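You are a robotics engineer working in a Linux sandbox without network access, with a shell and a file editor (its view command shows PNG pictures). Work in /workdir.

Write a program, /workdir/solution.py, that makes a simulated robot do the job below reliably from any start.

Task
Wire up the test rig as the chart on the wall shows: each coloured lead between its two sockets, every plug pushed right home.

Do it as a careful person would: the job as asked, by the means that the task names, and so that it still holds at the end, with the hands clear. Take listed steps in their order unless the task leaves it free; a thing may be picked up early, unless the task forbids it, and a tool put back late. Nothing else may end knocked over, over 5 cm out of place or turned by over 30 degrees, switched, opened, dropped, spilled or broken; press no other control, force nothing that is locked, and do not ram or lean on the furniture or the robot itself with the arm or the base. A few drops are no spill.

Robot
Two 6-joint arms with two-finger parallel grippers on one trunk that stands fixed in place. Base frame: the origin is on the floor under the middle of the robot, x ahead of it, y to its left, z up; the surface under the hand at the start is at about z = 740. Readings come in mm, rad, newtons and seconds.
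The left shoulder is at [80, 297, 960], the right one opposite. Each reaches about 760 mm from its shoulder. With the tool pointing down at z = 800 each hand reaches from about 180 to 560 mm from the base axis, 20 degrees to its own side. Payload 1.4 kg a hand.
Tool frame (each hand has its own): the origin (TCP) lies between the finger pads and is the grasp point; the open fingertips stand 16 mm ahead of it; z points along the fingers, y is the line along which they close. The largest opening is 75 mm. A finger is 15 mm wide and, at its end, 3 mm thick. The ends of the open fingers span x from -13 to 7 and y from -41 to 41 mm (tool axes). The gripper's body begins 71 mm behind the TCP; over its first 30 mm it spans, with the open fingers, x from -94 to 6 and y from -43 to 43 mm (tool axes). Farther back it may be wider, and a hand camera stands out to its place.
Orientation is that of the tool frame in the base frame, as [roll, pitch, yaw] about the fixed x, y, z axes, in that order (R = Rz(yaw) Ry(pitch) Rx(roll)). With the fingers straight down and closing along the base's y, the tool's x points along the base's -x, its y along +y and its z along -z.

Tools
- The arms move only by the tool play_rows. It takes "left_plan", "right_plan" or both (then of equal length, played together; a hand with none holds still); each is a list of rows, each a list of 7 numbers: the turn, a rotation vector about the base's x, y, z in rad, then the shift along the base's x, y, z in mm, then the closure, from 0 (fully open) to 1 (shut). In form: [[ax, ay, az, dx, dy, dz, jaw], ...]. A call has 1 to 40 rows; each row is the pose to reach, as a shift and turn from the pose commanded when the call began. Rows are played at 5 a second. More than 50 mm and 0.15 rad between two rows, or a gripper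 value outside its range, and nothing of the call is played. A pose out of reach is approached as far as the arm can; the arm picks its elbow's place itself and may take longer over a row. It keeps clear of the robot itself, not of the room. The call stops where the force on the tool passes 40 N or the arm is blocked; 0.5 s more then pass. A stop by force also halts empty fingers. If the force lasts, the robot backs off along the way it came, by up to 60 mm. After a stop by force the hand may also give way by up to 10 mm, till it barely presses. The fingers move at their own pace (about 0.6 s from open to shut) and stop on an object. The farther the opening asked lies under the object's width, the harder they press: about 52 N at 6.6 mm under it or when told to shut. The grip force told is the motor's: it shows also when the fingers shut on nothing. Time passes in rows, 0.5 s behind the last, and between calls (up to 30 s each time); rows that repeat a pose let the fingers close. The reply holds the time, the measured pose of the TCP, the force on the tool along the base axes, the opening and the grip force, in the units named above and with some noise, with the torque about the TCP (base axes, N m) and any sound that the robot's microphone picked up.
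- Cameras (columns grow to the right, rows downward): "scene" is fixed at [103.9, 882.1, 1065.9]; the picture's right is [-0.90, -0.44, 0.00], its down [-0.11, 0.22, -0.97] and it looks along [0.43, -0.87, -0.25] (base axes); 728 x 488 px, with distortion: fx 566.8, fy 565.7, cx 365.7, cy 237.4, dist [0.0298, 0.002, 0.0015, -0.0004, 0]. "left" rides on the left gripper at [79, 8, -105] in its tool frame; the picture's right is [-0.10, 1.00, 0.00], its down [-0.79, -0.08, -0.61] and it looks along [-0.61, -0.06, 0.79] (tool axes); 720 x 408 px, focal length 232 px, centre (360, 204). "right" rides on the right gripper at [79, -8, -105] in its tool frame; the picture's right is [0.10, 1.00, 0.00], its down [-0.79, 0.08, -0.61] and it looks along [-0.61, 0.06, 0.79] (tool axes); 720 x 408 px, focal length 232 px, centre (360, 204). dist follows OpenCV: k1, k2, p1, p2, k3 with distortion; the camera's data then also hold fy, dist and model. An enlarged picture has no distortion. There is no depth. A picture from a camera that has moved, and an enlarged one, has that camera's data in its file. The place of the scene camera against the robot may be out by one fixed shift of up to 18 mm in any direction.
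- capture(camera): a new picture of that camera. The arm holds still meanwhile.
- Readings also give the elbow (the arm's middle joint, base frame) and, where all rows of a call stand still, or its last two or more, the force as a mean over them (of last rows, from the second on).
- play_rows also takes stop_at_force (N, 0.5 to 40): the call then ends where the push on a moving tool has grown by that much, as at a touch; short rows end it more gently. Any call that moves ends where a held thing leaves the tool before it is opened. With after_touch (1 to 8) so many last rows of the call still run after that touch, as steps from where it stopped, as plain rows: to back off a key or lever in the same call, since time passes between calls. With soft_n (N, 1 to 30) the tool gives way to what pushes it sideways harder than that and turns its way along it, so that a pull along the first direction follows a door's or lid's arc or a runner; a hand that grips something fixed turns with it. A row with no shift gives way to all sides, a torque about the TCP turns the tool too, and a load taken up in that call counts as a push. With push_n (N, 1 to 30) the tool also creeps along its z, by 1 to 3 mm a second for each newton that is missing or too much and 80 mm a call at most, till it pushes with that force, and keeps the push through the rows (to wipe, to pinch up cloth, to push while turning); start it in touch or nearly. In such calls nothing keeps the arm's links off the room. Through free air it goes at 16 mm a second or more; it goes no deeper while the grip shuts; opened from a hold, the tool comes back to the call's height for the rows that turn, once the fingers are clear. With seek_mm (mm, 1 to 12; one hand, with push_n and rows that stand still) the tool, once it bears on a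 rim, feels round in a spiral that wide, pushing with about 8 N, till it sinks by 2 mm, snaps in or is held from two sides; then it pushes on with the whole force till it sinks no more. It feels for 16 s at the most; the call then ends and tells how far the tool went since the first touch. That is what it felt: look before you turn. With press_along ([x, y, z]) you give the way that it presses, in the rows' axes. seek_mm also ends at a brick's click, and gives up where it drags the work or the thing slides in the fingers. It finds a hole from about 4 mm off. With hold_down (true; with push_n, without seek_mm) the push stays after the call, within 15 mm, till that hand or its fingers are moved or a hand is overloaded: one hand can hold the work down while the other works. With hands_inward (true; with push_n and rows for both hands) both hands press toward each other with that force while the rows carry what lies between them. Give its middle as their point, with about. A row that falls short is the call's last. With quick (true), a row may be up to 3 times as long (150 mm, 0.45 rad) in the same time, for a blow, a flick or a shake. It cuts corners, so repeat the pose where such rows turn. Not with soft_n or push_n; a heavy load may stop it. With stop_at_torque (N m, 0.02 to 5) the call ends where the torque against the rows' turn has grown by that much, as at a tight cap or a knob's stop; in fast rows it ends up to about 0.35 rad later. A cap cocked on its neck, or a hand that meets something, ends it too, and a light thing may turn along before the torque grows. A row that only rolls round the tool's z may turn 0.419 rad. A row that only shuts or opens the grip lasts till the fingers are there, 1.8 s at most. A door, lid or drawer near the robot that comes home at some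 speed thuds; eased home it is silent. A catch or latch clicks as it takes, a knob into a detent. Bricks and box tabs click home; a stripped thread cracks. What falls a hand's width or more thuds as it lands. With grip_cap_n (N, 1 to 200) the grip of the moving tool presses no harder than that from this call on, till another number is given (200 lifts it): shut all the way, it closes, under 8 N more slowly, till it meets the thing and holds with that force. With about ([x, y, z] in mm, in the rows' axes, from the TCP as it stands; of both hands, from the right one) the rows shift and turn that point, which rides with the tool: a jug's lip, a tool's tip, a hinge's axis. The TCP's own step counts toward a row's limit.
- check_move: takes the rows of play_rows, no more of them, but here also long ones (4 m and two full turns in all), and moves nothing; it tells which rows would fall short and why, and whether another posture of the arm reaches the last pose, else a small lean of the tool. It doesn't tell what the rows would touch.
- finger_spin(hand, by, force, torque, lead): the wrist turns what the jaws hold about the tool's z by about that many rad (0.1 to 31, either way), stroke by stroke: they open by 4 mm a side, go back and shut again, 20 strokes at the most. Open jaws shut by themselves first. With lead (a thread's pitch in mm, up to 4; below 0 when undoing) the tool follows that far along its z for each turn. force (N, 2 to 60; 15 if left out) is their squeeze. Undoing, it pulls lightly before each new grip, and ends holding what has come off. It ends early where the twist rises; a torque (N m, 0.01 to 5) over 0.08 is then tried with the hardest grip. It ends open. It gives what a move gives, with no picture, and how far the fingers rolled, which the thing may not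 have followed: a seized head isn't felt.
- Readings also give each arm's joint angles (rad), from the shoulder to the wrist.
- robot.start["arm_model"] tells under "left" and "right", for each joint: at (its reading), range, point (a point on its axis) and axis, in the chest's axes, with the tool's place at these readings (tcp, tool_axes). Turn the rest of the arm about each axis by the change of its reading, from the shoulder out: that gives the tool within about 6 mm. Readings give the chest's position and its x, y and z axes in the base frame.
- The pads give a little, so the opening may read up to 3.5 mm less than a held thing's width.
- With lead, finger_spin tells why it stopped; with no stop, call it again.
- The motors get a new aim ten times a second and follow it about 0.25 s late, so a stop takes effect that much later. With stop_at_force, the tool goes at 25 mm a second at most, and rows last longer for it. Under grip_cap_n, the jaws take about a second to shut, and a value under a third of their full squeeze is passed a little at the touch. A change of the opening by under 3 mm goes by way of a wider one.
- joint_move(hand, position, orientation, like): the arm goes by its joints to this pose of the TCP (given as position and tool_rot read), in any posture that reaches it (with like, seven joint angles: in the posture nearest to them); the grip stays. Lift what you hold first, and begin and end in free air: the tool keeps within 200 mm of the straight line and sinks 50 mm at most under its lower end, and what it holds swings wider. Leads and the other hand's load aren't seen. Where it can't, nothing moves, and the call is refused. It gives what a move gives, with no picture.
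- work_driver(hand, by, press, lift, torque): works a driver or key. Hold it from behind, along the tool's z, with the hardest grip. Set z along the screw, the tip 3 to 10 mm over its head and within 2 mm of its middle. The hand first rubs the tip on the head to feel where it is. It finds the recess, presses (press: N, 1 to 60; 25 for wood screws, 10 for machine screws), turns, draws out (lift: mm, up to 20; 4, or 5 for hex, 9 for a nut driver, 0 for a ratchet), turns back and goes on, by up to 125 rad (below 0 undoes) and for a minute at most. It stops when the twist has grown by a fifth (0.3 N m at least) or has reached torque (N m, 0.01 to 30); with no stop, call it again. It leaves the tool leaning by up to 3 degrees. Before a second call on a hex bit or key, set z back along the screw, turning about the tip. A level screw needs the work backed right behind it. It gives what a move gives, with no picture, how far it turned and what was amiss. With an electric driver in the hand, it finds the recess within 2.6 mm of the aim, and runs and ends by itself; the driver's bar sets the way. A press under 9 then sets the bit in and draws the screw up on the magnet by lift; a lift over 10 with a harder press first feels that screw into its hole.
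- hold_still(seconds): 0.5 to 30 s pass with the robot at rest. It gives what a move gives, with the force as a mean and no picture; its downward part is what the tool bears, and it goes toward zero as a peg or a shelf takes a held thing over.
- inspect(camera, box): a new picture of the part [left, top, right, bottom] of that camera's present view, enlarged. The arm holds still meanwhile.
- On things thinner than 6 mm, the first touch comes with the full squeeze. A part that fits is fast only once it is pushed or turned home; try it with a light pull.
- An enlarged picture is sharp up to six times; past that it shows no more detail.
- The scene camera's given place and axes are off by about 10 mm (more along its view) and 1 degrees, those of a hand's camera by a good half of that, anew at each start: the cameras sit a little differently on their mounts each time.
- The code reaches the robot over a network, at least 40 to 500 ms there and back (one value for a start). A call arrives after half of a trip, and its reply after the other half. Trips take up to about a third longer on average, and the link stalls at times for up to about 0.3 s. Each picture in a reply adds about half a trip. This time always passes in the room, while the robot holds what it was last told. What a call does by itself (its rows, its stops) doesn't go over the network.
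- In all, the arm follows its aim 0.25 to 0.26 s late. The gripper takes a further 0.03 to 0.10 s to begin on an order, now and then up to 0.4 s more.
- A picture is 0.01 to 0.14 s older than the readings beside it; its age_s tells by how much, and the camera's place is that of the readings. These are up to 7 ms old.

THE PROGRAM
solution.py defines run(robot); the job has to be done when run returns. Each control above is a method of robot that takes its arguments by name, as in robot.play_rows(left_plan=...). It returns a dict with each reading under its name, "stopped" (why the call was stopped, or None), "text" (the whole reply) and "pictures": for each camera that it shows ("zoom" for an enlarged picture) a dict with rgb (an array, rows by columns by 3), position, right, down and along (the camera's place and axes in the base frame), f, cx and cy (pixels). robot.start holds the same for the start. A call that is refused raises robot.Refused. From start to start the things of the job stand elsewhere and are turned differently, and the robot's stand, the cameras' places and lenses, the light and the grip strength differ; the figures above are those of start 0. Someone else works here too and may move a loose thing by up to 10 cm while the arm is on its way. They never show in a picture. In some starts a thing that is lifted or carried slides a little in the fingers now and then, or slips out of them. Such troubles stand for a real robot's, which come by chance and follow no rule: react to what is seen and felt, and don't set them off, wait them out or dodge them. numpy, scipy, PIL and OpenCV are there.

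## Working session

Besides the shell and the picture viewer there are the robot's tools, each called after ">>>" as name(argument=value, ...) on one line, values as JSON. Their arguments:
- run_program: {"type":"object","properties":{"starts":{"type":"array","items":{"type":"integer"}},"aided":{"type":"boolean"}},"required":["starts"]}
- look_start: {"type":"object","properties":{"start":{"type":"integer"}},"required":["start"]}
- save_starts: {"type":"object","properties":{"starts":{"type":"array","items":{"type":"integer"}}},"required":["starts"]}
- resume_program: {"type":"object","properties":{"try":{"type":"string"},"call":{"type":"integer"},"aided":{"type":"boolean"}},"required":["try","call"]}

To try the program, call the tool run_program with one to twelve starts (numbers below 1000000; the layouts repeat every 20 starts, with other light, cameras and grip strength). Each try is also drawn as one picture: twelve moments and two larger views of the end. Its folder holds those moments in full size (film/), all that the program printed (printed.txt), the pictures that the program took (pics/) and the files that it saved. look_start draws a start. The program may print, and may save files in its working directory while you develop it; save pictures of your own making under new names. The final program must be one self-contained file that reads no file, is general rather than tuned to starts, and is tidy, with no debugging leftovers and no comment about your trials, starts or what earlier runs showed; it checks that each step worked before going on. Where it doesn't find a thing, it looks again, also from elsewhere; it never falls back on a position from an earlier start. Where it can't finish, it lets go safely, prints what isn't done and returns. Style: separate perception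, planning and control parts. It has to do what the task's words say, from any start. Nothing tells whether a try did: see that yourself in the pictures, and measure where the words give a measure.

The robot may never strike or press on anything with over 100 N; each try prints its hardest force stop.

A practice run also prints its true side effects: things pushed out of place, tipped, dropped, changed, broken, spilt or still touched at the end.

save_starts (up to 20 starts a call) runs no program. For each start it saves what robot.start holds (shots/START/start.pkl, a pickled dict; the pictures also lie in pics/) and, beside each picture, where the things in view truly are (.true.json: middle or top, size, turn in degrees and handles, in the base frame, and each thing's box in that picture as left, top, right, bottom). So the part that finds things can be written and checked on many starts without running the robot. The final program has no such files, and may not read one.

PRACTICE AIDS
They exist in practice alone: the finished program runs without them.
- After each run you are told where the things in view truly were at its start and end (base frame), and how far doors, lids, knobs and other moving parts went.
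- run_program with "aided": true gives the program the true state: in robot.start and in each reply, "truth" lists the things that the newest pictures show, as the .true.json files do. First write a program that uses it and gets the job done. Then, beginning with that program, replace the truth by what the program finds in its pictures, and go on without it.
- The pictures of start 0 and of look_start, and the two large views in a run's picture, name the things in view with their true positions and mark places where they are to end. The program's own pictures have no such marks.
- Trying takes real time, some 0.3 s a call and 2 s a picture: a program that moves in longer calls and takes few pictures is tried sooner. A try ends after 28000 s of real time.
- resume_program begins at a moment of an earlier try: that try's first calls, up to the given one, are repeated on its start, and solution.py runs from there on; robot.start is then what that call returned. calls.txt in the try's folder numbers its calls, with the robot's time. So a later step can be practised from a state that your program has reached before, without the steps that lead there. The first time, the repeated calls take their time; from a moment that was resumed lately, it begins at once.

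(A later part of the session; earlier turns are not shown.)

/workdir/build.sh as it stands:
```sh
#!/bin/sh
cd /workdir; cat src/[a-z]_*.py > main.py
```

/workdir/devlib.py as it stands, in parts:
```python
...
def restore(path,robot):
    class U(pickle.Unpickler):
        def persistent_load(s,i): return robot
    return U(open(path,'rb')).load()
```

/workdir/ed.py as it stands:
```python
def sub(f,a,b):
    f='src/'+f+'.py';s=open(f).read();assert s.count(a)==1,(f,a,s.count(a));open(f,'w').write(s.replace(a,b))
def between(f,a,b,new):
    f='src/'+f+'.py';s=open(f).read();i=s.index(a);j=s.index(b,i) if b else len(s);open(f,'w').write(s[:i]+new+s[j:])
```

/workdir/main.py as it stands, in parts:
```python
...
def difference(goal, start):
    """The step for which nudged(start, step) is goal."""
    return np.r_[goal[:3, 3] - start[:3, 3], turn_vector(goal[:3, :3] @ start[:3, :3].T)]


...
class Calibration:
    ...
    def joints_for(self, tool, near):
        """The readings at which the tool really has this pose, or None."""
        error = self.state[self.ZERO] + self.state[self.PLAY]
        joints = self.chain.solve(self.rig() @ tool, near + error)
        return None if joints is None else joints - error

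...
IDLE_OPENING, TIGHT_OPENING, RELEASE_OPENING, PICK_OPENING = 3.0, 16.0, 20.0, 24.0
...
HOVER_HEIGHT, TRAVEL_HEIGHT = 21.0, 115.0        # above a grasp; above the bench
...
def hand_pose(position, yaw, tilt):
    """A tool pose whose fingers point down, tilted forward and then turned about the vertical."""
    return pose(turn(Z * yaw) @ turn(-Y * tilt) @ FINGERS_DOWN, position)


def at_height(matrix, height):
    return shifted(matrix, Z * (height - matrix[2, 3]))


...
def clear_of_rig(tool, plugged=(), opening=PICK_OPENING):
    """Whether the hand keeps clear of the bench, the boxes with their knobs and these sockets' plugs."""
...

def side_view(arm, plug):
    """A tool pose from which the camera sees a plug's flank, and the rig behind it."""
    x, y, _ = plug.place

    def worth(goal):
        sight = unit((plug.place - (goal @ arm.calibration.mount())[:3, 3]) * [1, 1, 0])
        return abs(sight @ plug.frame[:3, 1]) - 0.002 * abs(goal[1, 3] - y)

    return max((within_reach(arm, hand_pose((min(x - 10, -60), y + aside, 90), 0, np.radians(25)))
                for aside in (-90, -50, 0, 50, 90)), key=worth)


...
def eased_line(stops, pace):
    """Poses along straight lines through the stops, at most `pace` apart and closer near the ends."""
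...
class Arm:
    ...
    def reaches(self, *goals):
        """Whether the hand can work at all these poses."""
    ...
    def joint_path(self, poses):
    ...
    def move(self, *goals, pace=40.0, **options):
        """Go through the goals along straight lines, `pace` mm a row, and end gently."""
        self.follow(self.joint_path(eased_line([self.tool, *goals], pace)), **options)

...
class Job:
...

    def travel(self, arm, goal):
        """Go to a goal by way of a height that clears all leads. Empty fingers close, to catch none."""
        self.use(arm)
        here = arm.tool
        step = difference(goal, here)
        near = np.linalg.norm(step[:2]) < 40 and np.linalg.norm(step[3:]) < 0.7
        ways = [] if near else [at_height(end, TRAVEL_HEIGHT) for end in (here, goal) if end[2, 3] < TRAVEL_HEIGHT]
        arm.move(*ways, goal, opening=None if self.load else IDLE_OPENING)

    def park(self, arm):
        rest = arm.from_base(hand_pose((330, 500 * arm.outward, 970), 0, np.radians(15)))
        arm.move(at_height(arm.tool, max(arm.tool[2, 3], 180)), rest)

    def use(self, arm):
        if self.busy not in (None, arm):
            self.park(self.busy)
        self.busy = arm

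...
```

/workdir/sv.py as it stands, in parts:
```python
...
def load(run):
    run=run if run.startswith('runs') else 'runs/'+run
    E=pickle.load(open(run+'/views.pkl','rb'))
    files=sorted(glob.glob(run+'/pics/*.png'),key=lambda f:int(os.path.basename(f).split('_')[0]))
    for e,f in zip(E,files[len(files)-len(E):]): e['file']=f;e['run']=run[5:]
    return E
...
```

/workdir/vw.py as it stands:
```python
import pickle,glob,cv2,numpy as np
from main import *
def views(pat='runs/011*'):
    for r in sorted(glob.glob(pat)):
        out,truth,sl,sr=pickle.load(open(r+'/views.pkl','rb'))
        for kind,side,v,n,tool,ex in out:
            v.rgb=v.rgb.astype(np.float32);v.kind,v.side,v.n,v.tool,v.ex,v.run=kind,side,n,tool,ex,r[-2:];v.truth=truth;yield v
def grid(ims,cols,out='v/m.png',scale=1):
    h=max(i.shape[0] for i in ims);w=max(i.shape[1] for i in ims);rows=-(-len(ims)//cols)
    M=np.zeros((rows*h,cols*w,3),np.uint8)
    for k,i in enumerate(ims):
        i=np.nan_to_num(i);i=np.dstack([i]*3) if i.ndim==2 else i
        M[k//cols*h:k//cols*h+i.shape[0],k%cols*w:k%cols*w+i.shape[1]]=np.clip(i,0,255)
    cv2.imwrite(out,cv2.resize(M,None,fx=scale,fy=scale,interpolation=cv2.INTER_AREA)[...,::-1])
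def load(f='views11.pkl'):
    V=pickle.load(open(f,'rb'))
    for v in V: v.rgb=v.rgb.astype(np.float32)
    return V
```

View /workdir/v/m.png

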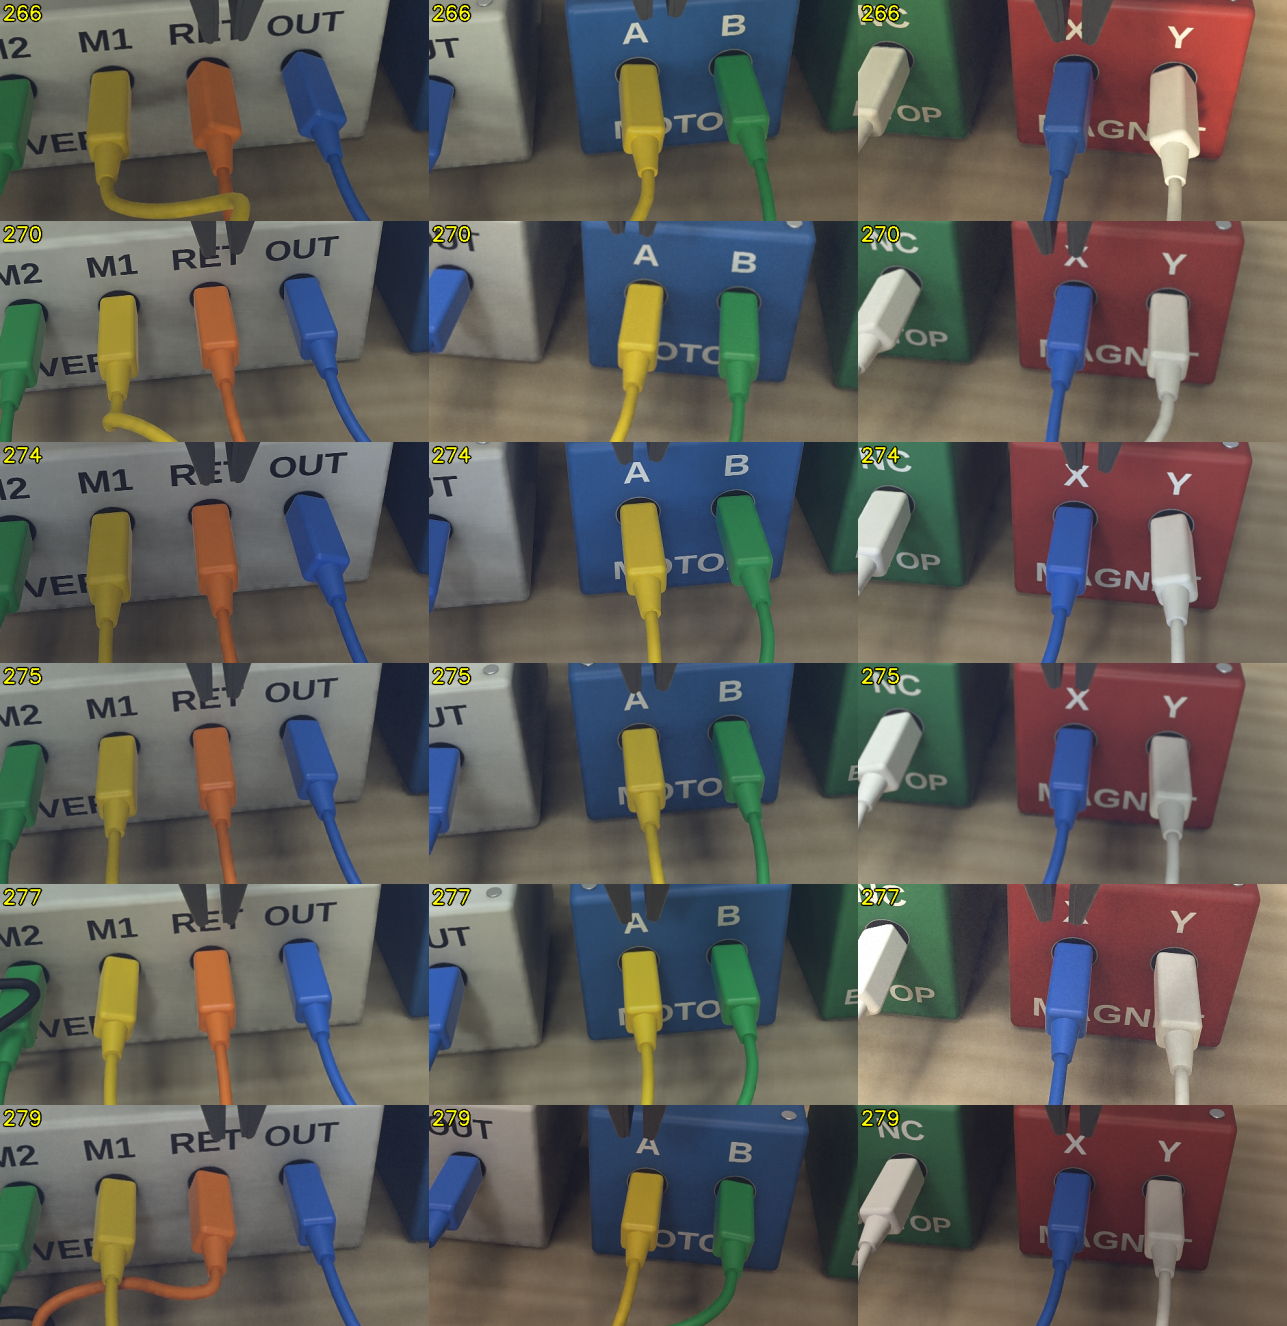

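```bash
cd /workdir; python3 - <<'E'
import glob,os,json,pickle,numpy as np
run='runs/032_start275'
F=sorted(glob.glob(run+'/pics/*.png'),key=lambda f:int(os.path.basename(f).split('_')[0]))
C=[l.split() for l in open(run+'/calls.txt') if l.split()[-1] in('capture','inspect')]
for c,f in zip(C,F[len(F)-len(C):]):
    p=json.load(open(f[:-3]+'json'));r=np.array(p['right']);yaw=np.degrees(np.arctan2(-r[0],r[1]))
    if 'zoom' not in f and abs(yaw)>75: print(c[0],c[1],os.path.basename(f),np.round(p['position']),round(yaw))
s=pickle.load(open(sorted(glob.glob('shots/*/start.pkl'))[0],'rb'));print(np.round(s['arm_model']['left']['range'],2).tolist())
E
grep -h "does not reach \[" runs/0[23]*/trace.txt runs/02[67]*/printed.txt | head
```

```text
520 1008.3 575_left.png [398. -94. 873.] -164
540 1050.9 596_right.png [ 424. -118.  859.] -75
598 1178.3 656_left.png [ 377. -103.  873.] -176
639 1267.9 698_left.png [472. 139. 902.] 100
[[-2.58, 3.02], [-1.54, 2.06], [0.0, 0.0], [0.03, 3.05], [-1.54, 1.54], [0.03, 3.11], [-2.06, 2.06]]
648 1246s TROUBLE the left arm does not reach [-87. 236.  54.]
665 1278s TROUBLE the left arm does not reach [-83. 237.  54.]
681 1308s TROUBLE the left arm does not reach [-82. 235.  54.]
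800 1528s TROUBLE the left arm does not reach [-96. 220.  54.]
```

```bash
cd /workdir; cat > /tmp/e6.py <<'E'
from ed import *
sub('g_plan','''def side_view(arm, plug):''','''def way_to(goal, here):
    """The poses on a hand's way: high enough to clear all leads, and turning the way that the wrist allows."""
    step = difference(goal, here)
    if np.linalg.norm(step[:2]) < 40 and np.linalg.norm(step[3:]) < 0.7:
        return [goal]
    first, last = (at_height(end, max(end[2, 3], TRAVEL_HEIGHT)) for end in (here, goal))
    yaws = [np.arctan2(-end[0, 1], end[1, 1]) for end in (here, goal)]
    halfway = hand_pose((first + last)[:3, 3] / 2, np.mean(yaws), np.radians(15))
    return [first, halfway, last, goal] if np.ptp(yaws) > 2.8 else [first, last, goal]


def side_view(arm, plug):''')
between('m_job','    def travel(','    def park(','''    def travel(self, arm, goal):
        """Go to a goal over the leads. Empty fingers close, to catch none."""
        self.use(arm)
        arm.move(*way_to(goal, arm.tool), opening=None if self.load else IDLE_OPENING)

''')
E
python3 /tmp/e6.py; ./build.sh; python3 dead.py; cat > t28.py <<'E'
import pickle,glob,numpy as np
from main import *
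from devlib import restore
class R: pass
job=restore(sorted(glob.glob('runs/030_start255/ck*.ck'))[0],R())
rng=np.random.default_rng(0)
def old(goal,here):
    step=difference(goal,here);near=np.linalg.norm(step[:2])<40 and np.linalg.norm(step[3:])<.7
    return ([] if near else [at_height(e,TRAVEL_HEIGHT) for e in(here,goal) if e[2,3]<TRAVEL_HEIGHT])+[goal]
def rnd(arm):
    while True:
        p=hand_pose((rng.uniform(-220,-50),rng.uniform(-480,300),rng.choice([21,36,115,190])),rng.uniform(-np.pi,np.pi),np.radians(rng.choice([40,25,10,-5])))
        if arm.reaches(p,at_height(p,115)) and clear_of_rig(p): return p
def test(arm,w):
    try: P=np.array([arm.joints]+arm.joint_path(L:=eased_line([arm.tool,*w],40)))
    except Trouble: return None
    return np.abs(np.diff(P,axis=0)).max(),len(L),all(clear_of_rig(p) for p in L),P
import collections;C=collections.Counter();same=0
for i in range(700):
    arm=job.arms[i%2];a,b=rnd(arm),rnd(arm);arm.joints=arm.calibration.joints_for(a,arm.chain.home)
    w=way_to(b,arm.tool);o,n=test(arm,old(b,arm.tool)),test(arm,w)
    f=lambda r:'fail' if r is None else 'jump' if r[0]>.6 else 'ok' if r[2] else 'near rig'
    C[len(w)==4,f(o),f(n)]+=1
    if len(w)<4 and o and n: same=max(same,np.abs(o[3]-n[3]).max() if o[3].shape==n[3].shape else 9)
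for k in sorted(C): print(k,C[k])
print('largest change of ordinary paths',same)
E
timeout 500 python3 t28.py
```

```text
unused local push aim
(False, 'ok', 'ok') 648
(True, 'fail', 'ok') 34
(True, 'ok', 'ok') 18
largest change of ordinary paths 1.1839391905743568e-05
```

```bash
cd /workdir; cp main.py solution.py; cp main.py bak/solution_v3.py; cp -r src bak/src9; md5sum solution.py; python3 -c "import solution"; grep -n -E "open\(|import |sys\.|pickle" solution.py
```

```text
d05c49fbf701afedd26aa47c56698dd3  solution.py
6:import copy
7:import itertools
8:from dataclasses import dataclass
10:import cv2
11:import numpy as np
12:from scipy import ndimage
13:from scipy.optimize import least_squares
14:from scipy.spatial.transform import Rotation
```

>>> run_program(starts=[260,261,262,263,264,265,267,295])

```text
start 260: the program ran to its end; ended at 1619 s after 752 calls; force stops 0; side effects: none; picture: runs/033_start260/film.png
truly, at the start (base frame, mm): green test lead middle [389.0, 486.0, 742.0]; green test plug middle [492.0, 441.0, 746.0], turned -125.0 degrees; green test plug middle [468.0, 406.0, 746.0], turned -125.0 degrees; red test lead middle [312.0, 343.0, 742.0]; red test plug middle [424.0, 336.0, 746.0], turned -104.0 degrees; red test plug middle [413.0, 295.0, 746.0], turned -104.0 degrees; white test lead middle [384.0, 242.0, 742.0]; white test plug middle [495.0, 261.0, 746.0], turned -91.0 degrees; white test plug middle [494.0, 219.0, 746.0], turned -91.0 degrees; black test lead middle [372.0, 113.0, 742.0]; black test plug middle [472.0, 161.0, 746.0], turned -72.0 degrees; black test plug middle [485.0, 121.0, 746.0], turned -72.0 degrees; orange test lead middle [302.0, 56.0, 742.0]; orange test plug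 middle [408.0, 92.0, 746.0], turned -77.0 degrees; orange test plug middle [413.0, 55.0, 746.0], turned -82.0 degrees; yellow test lead middle [330.0, -2.0, 742.0]
truly, at the end (base frame, mm): green test lead middle [454.0, 140.0, 766.0]; green test plug middle [536.0, 42.0, 782.0], turned -90.0 degrees; green test plug middle [536.0, 238.0, 782.0], turned -89.0 degrees; red test lead middle [434.0, 381.0, 763.0]; red test plug middle [536.0, 460.0, 782.0], turned -90.0 degrees; red test plug middle [536.0, 302.0, 782.0], turned -90.0 degrees; white test lead middle [438.0, -101.0, 762.0]; white test plug middle [536.0, -146.0, 782.0], turned -90.0 degrees; white test plug middle [536.0, -52.0, 782.0], turned -90.0 degrees; black test lead middle [436.0, 379.0, 765.0]; black test plug middle [536.0, 334.0, 782.0], turned -90.0 degrees; black test plug middle [535.0, 428.0, 782.0], turned -89.0 degrees; orange test lead middle [440.0, 74.0, 760.0]; orange test plug middle [536.0, 174.0, 782.0], turned -90.0 degrees; orange test plug middle [536.0, -20.0, 782.0], turned -90.0 degrees; yellow test lead middle [441.0, 139.0, 771.0]
Setback: the yellow plug does not find MOTOR A
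Setback: something holds the right hand back
All leads are wired.

start 261: the program ran to its end; ended at 1390 s after 788 calls; force stops 0; side effects: none; picture: runs/033_start261/film.png
truly, at the start (base frame, mm): green test lead middle [320.0, 482.0, 742.0]; green test plug middle [421.0, 434.0, 746.0], turned -126.0 degrees; green test plug middle [397.0, 400.0, 746.0], turned -126.0 degrees; red test lead middle [381.0, 319.0, 742.0]; red test plug middle [489.0, 352.0, 746.0], turned -84.0 degrees; red test plug middle [493.0, 310.0, 746.0], turned -84.0 degrees; white test lead middle [332.0, 220.0, 742.0]; white test plug middle [439.0, 255.0, 746.0], turned -83.0 degrees; white test plug middle [444.0, 213.0, 746.0], turned -83.0 degrees; black test lead middle [342.0, 127.0, 742.0]; black test plug middle [450.0, 157.0, 746.0], turned -85.0 degrees; black test plug middle [453.0, 115.0, 746.0], turned -85.0 degrees; orange test lead middle [315.0, 68.0, 742.0]; orange test plug middle [427.0, 68.0, 746.0], turned -101.0 degrees; orange test plug middle [419.0, 27.0, 746.0], turned -101.0 degrees; yellow test lead middle [349.0, -16.0, 742.0]
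truly, at the end (base frame, mm): green test lead middle [446.0, 143.0, 769.0]; green test plug middle [536.0, 42.0, 782.0], turned -90.0 degrees; green test plug middle [536.0, 238.0, 782.0], turned -90.0 degrees; red test lead middle [434.0, 381.0, 763.0]; red test plug middle [536.0, 460.0, 782.0], turned -90.0 degrees; red test plug middle [536.0, 302.0, 782.0], turned -90.0 degrees; white test lead middle [437.0, -99.0, 763.0]; white test plug middle [536.0, -146.0, 782.0], turned -90.0 degrees; white test plug middle [536.0, -52.0, 782.0], turned -90.0 degrees; black test lead middle [437.0, 380.0, 765.0]; black test plug middle [536.0, 334.0, 782.0], turned -90.0 degrees; black test plug middle [536.0, 428.0, 782.0], turned -89.0 degrees; orange test lead middle [438.0, 77.0, 774.0]; orange test plug middle [536.0, 174.0, 782.0], turned -90.0 degrees; orange test plug middle [536.0, -20.0, 782.0], turned -90.0 degrees; yellow test lead middle [433.0, 132.0, 761.0]
All leads are wired.

start 262: the program ran to its end; ended at 1127 s after 582 calls; force stops 0; side effects: none; picture: runs/033_start262/film.png
truly, at the start (base frame, mm): green test lead middle [310.0, 387.0, 742.0]; green test plug middle [421.0, 398.0, 746.0], turned -95.0 degrees; green test plug middle [417.0, 357.0, 746.0], turned -95.0 degrees; red test lead middle [324.0, 272.0, 744.0]; red test plug middle [429.0, 315.0, 746.0], turned -80.0 degrees; red test plug middle [434.0, 271.0, 746.0], turned -77.0 degrees; white test lead middle [381.0, 234.0, 742.0]; white test plug middle [494.0, 225.0, 746.0], turned -102.0 degrees; white test plug middle [480.0, 186.0, 746.0], turned -108.0 degrees; black test lead middle [347.0, 117.0, 742.0]; black test plug middle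 [457.0, 136.0, 746.0], turned -91.0 degrees; black test plug middle [456.0, 94.0, 746.0], turned -91.0 degrees; orange test lead middle [309.0, 33.0, 742.0]; orange test plug middle [421.0, 27.0, 746.0], turned -104.0 degrees; orange test plug middle [411.0, -14.0, 746.0], turned -104.0 degrees; yellow test lead middle [303.0, -62.0, 742.0]
truly, at the end (base frame, mm): green test lead middle [455.0, 90.0, 765.0]; green test plug middle [536.0, -8.0, 782.0], turned -90.0 degrees; green test plug middle [536.0, 188.0, 782.0], turned -90.0 degrees; red test lead middle [434.0, 331.0, 763.0]; red test plug middle [536.0, 410.0, 782.0], turned -90.0 degrees; red test plug middle [536.0, 252.0, 782.0], turned -90.0 degrees; white test lead middle [437.0, -149.0, 764.0]; white test plug middle [536.0, -196.0, 782.0], turned -90.0 degrees; white test plug middle [536.0, -102.0, 782.0], turned -90.0 degrees; black test lead middle [437.0, 328.0, 765.0]; black test plug middle [536.0, 284.0, 782.0], turned -90.0 degrees; black test plug middle [536.0, 378.0, 782.0], turned -90.0 degrees; orange test lead middle [439.0, 27.0, 762.0]; orange test plug middle [536.0, 123.0, 782.0], turned -88.0 degrees; orange test plug middle [536.0, -70.0, 782.0], turned -90.0 degrees; yellow test lead middle [441.0, 90.0, 768.0]
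All leads are wired.

start 263: the program ran to its end; ended at 1025 s after 582 calls; force stops 0; side effects: none; picture: runs/033_start263/film.png
truly, at the start (base frame, mm): green test lead middle [387.0, 285.0, 742.0]; green test plug middle [493.0, 320.0, 746.0], turned -82.0 degrees; green test plug middle [499.0, 278.0, 746.0], turned -82.0 degrees; red test lead middle [393.0, 220.0, 742.0]; red test plug middle [503.0, 238.0, 746.0], turned -92.0 degrees; red test plug middle [502.0, 196.0, 746.0], turned -92.0 degrees; white test lead middle [373.0, 106.0, 742.0]; white test plug middle [477.0, 147.0, 746.0], turned -80.0 degrees; white test plug middle [485.0, 105.0, 746.0], turned -80.0 degrees; black test lead middle [332.0, 48.0, 742.0]; black test plug middle [442.0, 69.0, 746.0], turned -90.0 degrees; black test plug middle [442.0, 27.0, 746.0], turned -90.0 degrees; orange test lead middle [330.0, -22.0, 742.0]; orange test plug middle [442.0, -31.0, 746.0], turned -105.0 degrees; orange test plug middle [430.0, -71.0, 746.0], turned -105.0 degrees; yellow test lead middle [345.0, -134.0, 742.0]
truly, at the end (base frame, mm): green test lead middle [455.0, 40.0, 765.0]; green test plug middle [536.0, -58.0, 782.0], turned -90.0 degrees; green test plug middle [536.0, 138.0, 782.0], turned -90.0 degrees; red test lead middle [434.0, 281.0, 763.0]; red test plug middle [536.0, 360.0, 782.0], turned -90.0 degrees; red test plug middle [536.0, 202.0, 782.0], turned -90.0 degrees; white test lead middle [437.0, -198.0, 763.0]; white test plug middle [536.0, -246.0, 782.0], turned -90.0 degrees; white test plug middle [536.0, -152.0, 782.0], turned -90.0 degrees; black test lead middle [437.0, 280.0, 765.0]; black test plug middle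 [536.0, 234.0, 782.0], turned -90.0 degrees; black test plug middle [536.0, 328.0, 782.0], turned -90.0 degrees; orange test lead middle [440.0, -23.0, 762.0]; orange test plug middle [536.0, 74.0, 782.0], turned -90.0 degrees; orange test plug middle [536.0, -120.0, 782.0], turned -90.0 degrees; yellow test lead middle [441.0, 39.0, 767.0]
All leads are wired.

start 264: the program ran to its end; ended at 1081 s after 609 calls; force stops 0; side effects: none; picture: runs/033_start264/film.png
truly, at the start (base frame, mm): green test lead middle [368.0, 356.0, 743.0]; green test plug middle [476.0, 395.0, 746.0], turned -73.0 degrees; green test plug middle [472.0, 371.0, 746.0], turned -70.0 degrees; red test lead middle [357.0, 299.0, 742.0]; red test plug middle [463.0, 292.0, 746.0], turned -106.0 degrees; red test plug middle [467.0, 271.0, 746.0], turned -96.0 degrees; white test lead middle [359.0, 203.0, 742.0]; white test plug middle [471.0, 201.0, 746.0], turned -102.0 degrees; white test plug middle [462.0, 160.0, 746.0], turned -102.0 degrees; black test lead middle [376.0, 101.0, 744.0]; black test plug middle [487.0, 115.0, 746.0], turned -96.0 degrees; black test plug middle [485.0, 73.0, 746.0], turned -95.0 degrees; orange test lead middle [390.0, 77.0, 744.0]; orange test plug middle [490.0, 27.0, 746.0], turned -125.0 degrees; orange test plug middle [465.0, -6.0, 746.0], turned -129.0 degrees; yellow test lead middle [350.0, -95.0, 742.0]
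truly, at the end (base frame, mm): green test lead middle [455.0, 90.0, 766.0]; green test plug middle [536.0, -8.0, 782.0], turned -91.0 degrees; green test plug middle [536.0, 188.0, 782.0], turned -90.0 degrees; red test lead middle [434.0, 331.0, 763.0]; red test plug middle [536.0, 410.0, 782.0], turned -90.0 degrees; red test plug middle [536.0, 252.0, 782.0], turned -91.0 degrees; white test lead middle [437.0, -149.0, 763.0]; white test plug middle [536.0, -196.0, 782.0], turned -90.0 degrees; white test plug middle [536.0, -102.0, 782.0], turned -90.0 degrees; black test lead middle [437.0, 328.0, 765.0]; black test plug middle [536.0, 284.0, 782.0], turned -90.0 degrees; black test plug middle [536.0, 378.0, 782.0], turned -90.0 degrees; orange test lead middle [440.0, 28.0, 762.0]; orange test plug middle [536.0, 124.0, 782.0], turned -90.0 degrees; orange test plug middle [536.0, -70.0, 782.0], turned -91.0 degrees; yellow test lead middle [441.0, 90.0, 769.0]
All leads are wired.

start 265: the program ran to its end; ended at 1114 s after 549 calls; force stops 0; side effects: none; picture: runs/033_start265/film.png
truly, at the start (base frame, mm): green test lead middle [353.0, 343.0, 742.0]; green test plug middle [457.0, 302.0, 746.0], turned -123.0 degrees; green test plug middle [435.0, 266.0, 746.0], turned -123.0 degrees; red test lead middle [389.0, 242.0, 742.0]; red test plug middle [502.0, 245.0, 746.0], turned -106.0 degrees; red test plug middle [491.0, 204.0, 746.0], turned -106.0 degrees; white test lead middle [395.0, 144.0, 742.0]; white test plug middle [506.0, 140.0, 746.0], turned -103.0 degrees; white test plug middle [497.0, 99.0, 746.0], turned -103.0 degrees; black test lead middle [383.0, 7.0, 742.0]; black test plug middle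 [492.0, 32.0, 746.0], turned -88.0 degrees; black test plug middle [493.0, -10.0, 746.0], turned -88.0 degrees; orange test lead middle [317.0, -77.0, 742.0]; orange test plug middle [425.0, -48.0, 746.0], turned -86.0 degrees; orange test plug middle [428.0, -90.0, 746.0], turned -86.0 degrees; yellow test lead middle [374.0, -185.0, 742.0]
truly, at the end (base frame, mm): green test lead middle [452.0, -9.0, 773.0]; green test plug middle [536.0, -108.0, 782.0], turned -91.0 degrees; green test plug middle [536.0, 88.0, 782.0], turned -90.0 degrees; red test lead middle [435.0, 225.0, 763.0]; red test plug middle [536.0, 310.0, 782.0], turned -90.0 degrees; red test plug middle [536.0, 152.0, 782.0], turned -91.0 degrees; white test lead middle [448.0, -251.0, 777.0]; white test plug middle [536.0, -296.0, 782.0], turned -89.0 degrees; white test plug middle [536.0, -202.0, 782.0], turned -90.0 degrees; black test lead middle [437.0, 225.0, 765.0]; black test plug middle [536.0, 184.0, 782.0], turned -90.0 degrees; black test plug middle [536.0, 278.0, 782.0], turned -90.0 degrees; orange test lead middle [440.0, -73.0, 761.0]; orange test plug middle [536.0, 24.0, 782.0], turned -90.0 degrees; orange test plug middle [536.0, -170.0, 782.0], turned -90.0 degrees; yellow test lead middle [443.0, -11.0, 765.0]
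All leads are wired.

start 267: the program ran to its end; ended at 1118 s after 617 calls; force stops 0; side effects: none; picture: runs/033_start267/film.png
truly, at the start (base frame, mm): green test lead middle [344.0, 315.0, 744.0]; green test plug middle [432.0, 383.0, 746.0], turned -63.0 degrees; green test plug middle [451.0, 346.0, 746.0], turned -63.0 degrees; red test lead middle [361.0, 261.0, 742.0]; red test plug middle [470.0, 284.0, 746.0], turned -86.0 degrees; red test plug middle [472.0, 242.0, 746.0], turned -89.0 degrees; white test lead middle [370.0, 176.0, 742.0]; white test plug middle [485.0, 195.0, 746.0], turned -87.0 degrees; white test plug middle [474.0, 158.0, 746.0], turned -88.0 degrees; black test lead middle [327.0, 110.0, 742.0]; black test plug middle [426.0, 118.0, 746.0], turned -106.0 degrees; black test plug middle [443.0, 74.0, 746.0], turned -103.0 degrees; orange test lead middle [369.0, -4.0, 742.0]; orange test plug middle [479.0, 15.0, 746.0], turned -91.0 degrees; orange test plug middle [478.0, -27.0, 746.0], turned -91.0 degrees; yellow test lead middle [375.0, -86.0, 742.0]
truly, at the end (base frame, mm): green test lead middle [448.0, 92.0, 768.0]; green test plug middle [536.0, -8.0, 782.0], turned -90.0 degrees; green test plug middle [536.0, 188.0, 782.0], turned -90.0 degrees; red test lead middle [434.0, 331.0, 763.0]; red test plug middle [536.0, 410.0, 782.0], turned -90.0 degrees; red test plug middle [536.0, 252.0, 782.0], turned -90.0 degrees; white test lead middle [437.0, -150.0, 763.0]; white test plug middle [536.0, -196.0, 782.0], turned -90.0 degrees; white test plug middle [536.0, -102.0, 782.0], turned -90.0 degrees; black test lead middle [436.0, 331.0, 765.0]; black test plug middle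 [536.0, 284.0, 782.0], turned -91.0 degrees; black test plug middle [536.0, 378.0, 782.0], turned -90.0 degrees; orange test lead middle [439.0, 27.0, 765.0]; orange test plug middle [536.0, 124.0, 782.0], turned -90.0 degrees; orange test plug middle [536.0, -70.0, 782.0], turned -90.0 degrees; yellow test lead middle [434.0, 79.0, 762.0]
All leads are wired.

start 295: the program ran to its end; ended at 1109 s after 627 calls; force stops 0; side effects: none; picture: runs/033_start295/film.png
truly, at the start (base frame, mm): green test lead middle [357.0, 425.0, 742.0]; green test plug middle [468.0, 408.0, 746.0], turned -110.0 degrees; green test plug middle [454.0, 368.0, 746.0], turned -110.0 degrees; red test lead middle [357.0, 315.0, 742.0]; red test plug middle [469.0, 322.0, 746.0], turned -97.0 degrees; red test plug middle [463.0, 281.0, 746.0], turned -97.0 degrees; white test lead middle [378.0, 220.0, 742.0]; white test plug middle [489.0, 209.0, 746.0], turned -106.0 degrees; white test plug middle [477.0, 168.0, 746.0], turned -106.0 degrees; black test lead middle [377.0, 104.0, 742.0]; black test plug middle [489.0, 107.0, 746.0], turned -99.0 degrees; black test plug middle [482.0, 65.0, 746.0], turned -99.0 degrees; orange test lead middle [368.0, -12.0, 744.0]; orange test plug middle [476.0, 21.0, 746.0], turned -83.0 degrees; orange test plug middle [478.0, -20.0, 746.0], turned -85.0 degrees; yellow test lead middle [320.0, -63.0, 743.0]
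truly, at the end (base frame, mm): green test lead middle [452.0, 90.0, 768.0]; green test plug middle [536.0, -8.0, 782.0], turned -90.0 degrees; green test plug middle [536.0, 188.0, 782.0], turned -90.0 degrees; red test lead middle [434.0, 331.0, 763.0]; red test plug middle [536.0, 410.0, 782.0], turned -90.0 degrees; red test plug middle [536.0, 252.0, 782.0], turned -91.0 degrees; white test lead middle [437.0, -150.0, 763.0]; white test plug middle [536.0, -196.0, 782.0], turned -90.0 degrees; white test plug middle [536.0, -102.0, 782.0], turned -90.0 degrees; black test lead middle [436.0, 329.0, 764.0]; black test plug middle [536.0, 284.0, 782.0], turned -90.0 degrees; black test plug middle [536.0, 378.0, 782.0], turned -90.0 degrees; orange test lead middle [454.0, 35.0, 769.0]; orange test plug middle [536.0, 124.0, 782.0], turned -90.0 degrees; orange test plug middle [536.0, -70.0, 782.0], turned -91.0 degrees; yellow test lead middle [454.0, 75.0, 769.0]
All leads are wired.
```

```bash
cd /workdir; md5sum solution.py bak/solution_v3.py; ls runs | tail -5; cat fin.py; python3 fin.py $(cd runs; ls -d 033*)
```

```text
d05c49fbf701afedd26aa47c56698dd3  solution.py
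d05c49fbf701afedd26aa47c56698dd3  bak/solution_v3.py
033_start263
033_start264
033_start265
033_start267
033_start295
"""fin.py RUNS... -> v/m.png: for each run the last close-ups of the sockets with yellow and blue plugs"""
import sys,glob,os,json,cv2,numpy as np
from vw import grid
ims=[]
for run in sys.argv[1:]:
    F=sorted(glob.glob('runs/'+run+'/pics/*zoom.png'),key=lambda f:int(os.path.basename(f).split('_')[0]))[-14:]
    ys=[json.load(open(f[:-3]+'json'))['position'][1] for f in F]
    if ys[0]<ys[-1]: F=F[::-1]
    for k in(6,8,12):
        im=np.ascontiguousarray(cv2.imread(F[k])[::-1,::-1,::-1][40:380,30:690])
        cv2.putText(im,run[-3:],(4,30),0,1,(0,0,0),5);cv2.putText(im,run[-3:],(4,30),0,1,(255,255,0),2);ims.append(im)
grid(ims,3 if len(ims)<=18 else 6,'v/m.png',0.65 if len(ims)<=18 else 0.5)
```

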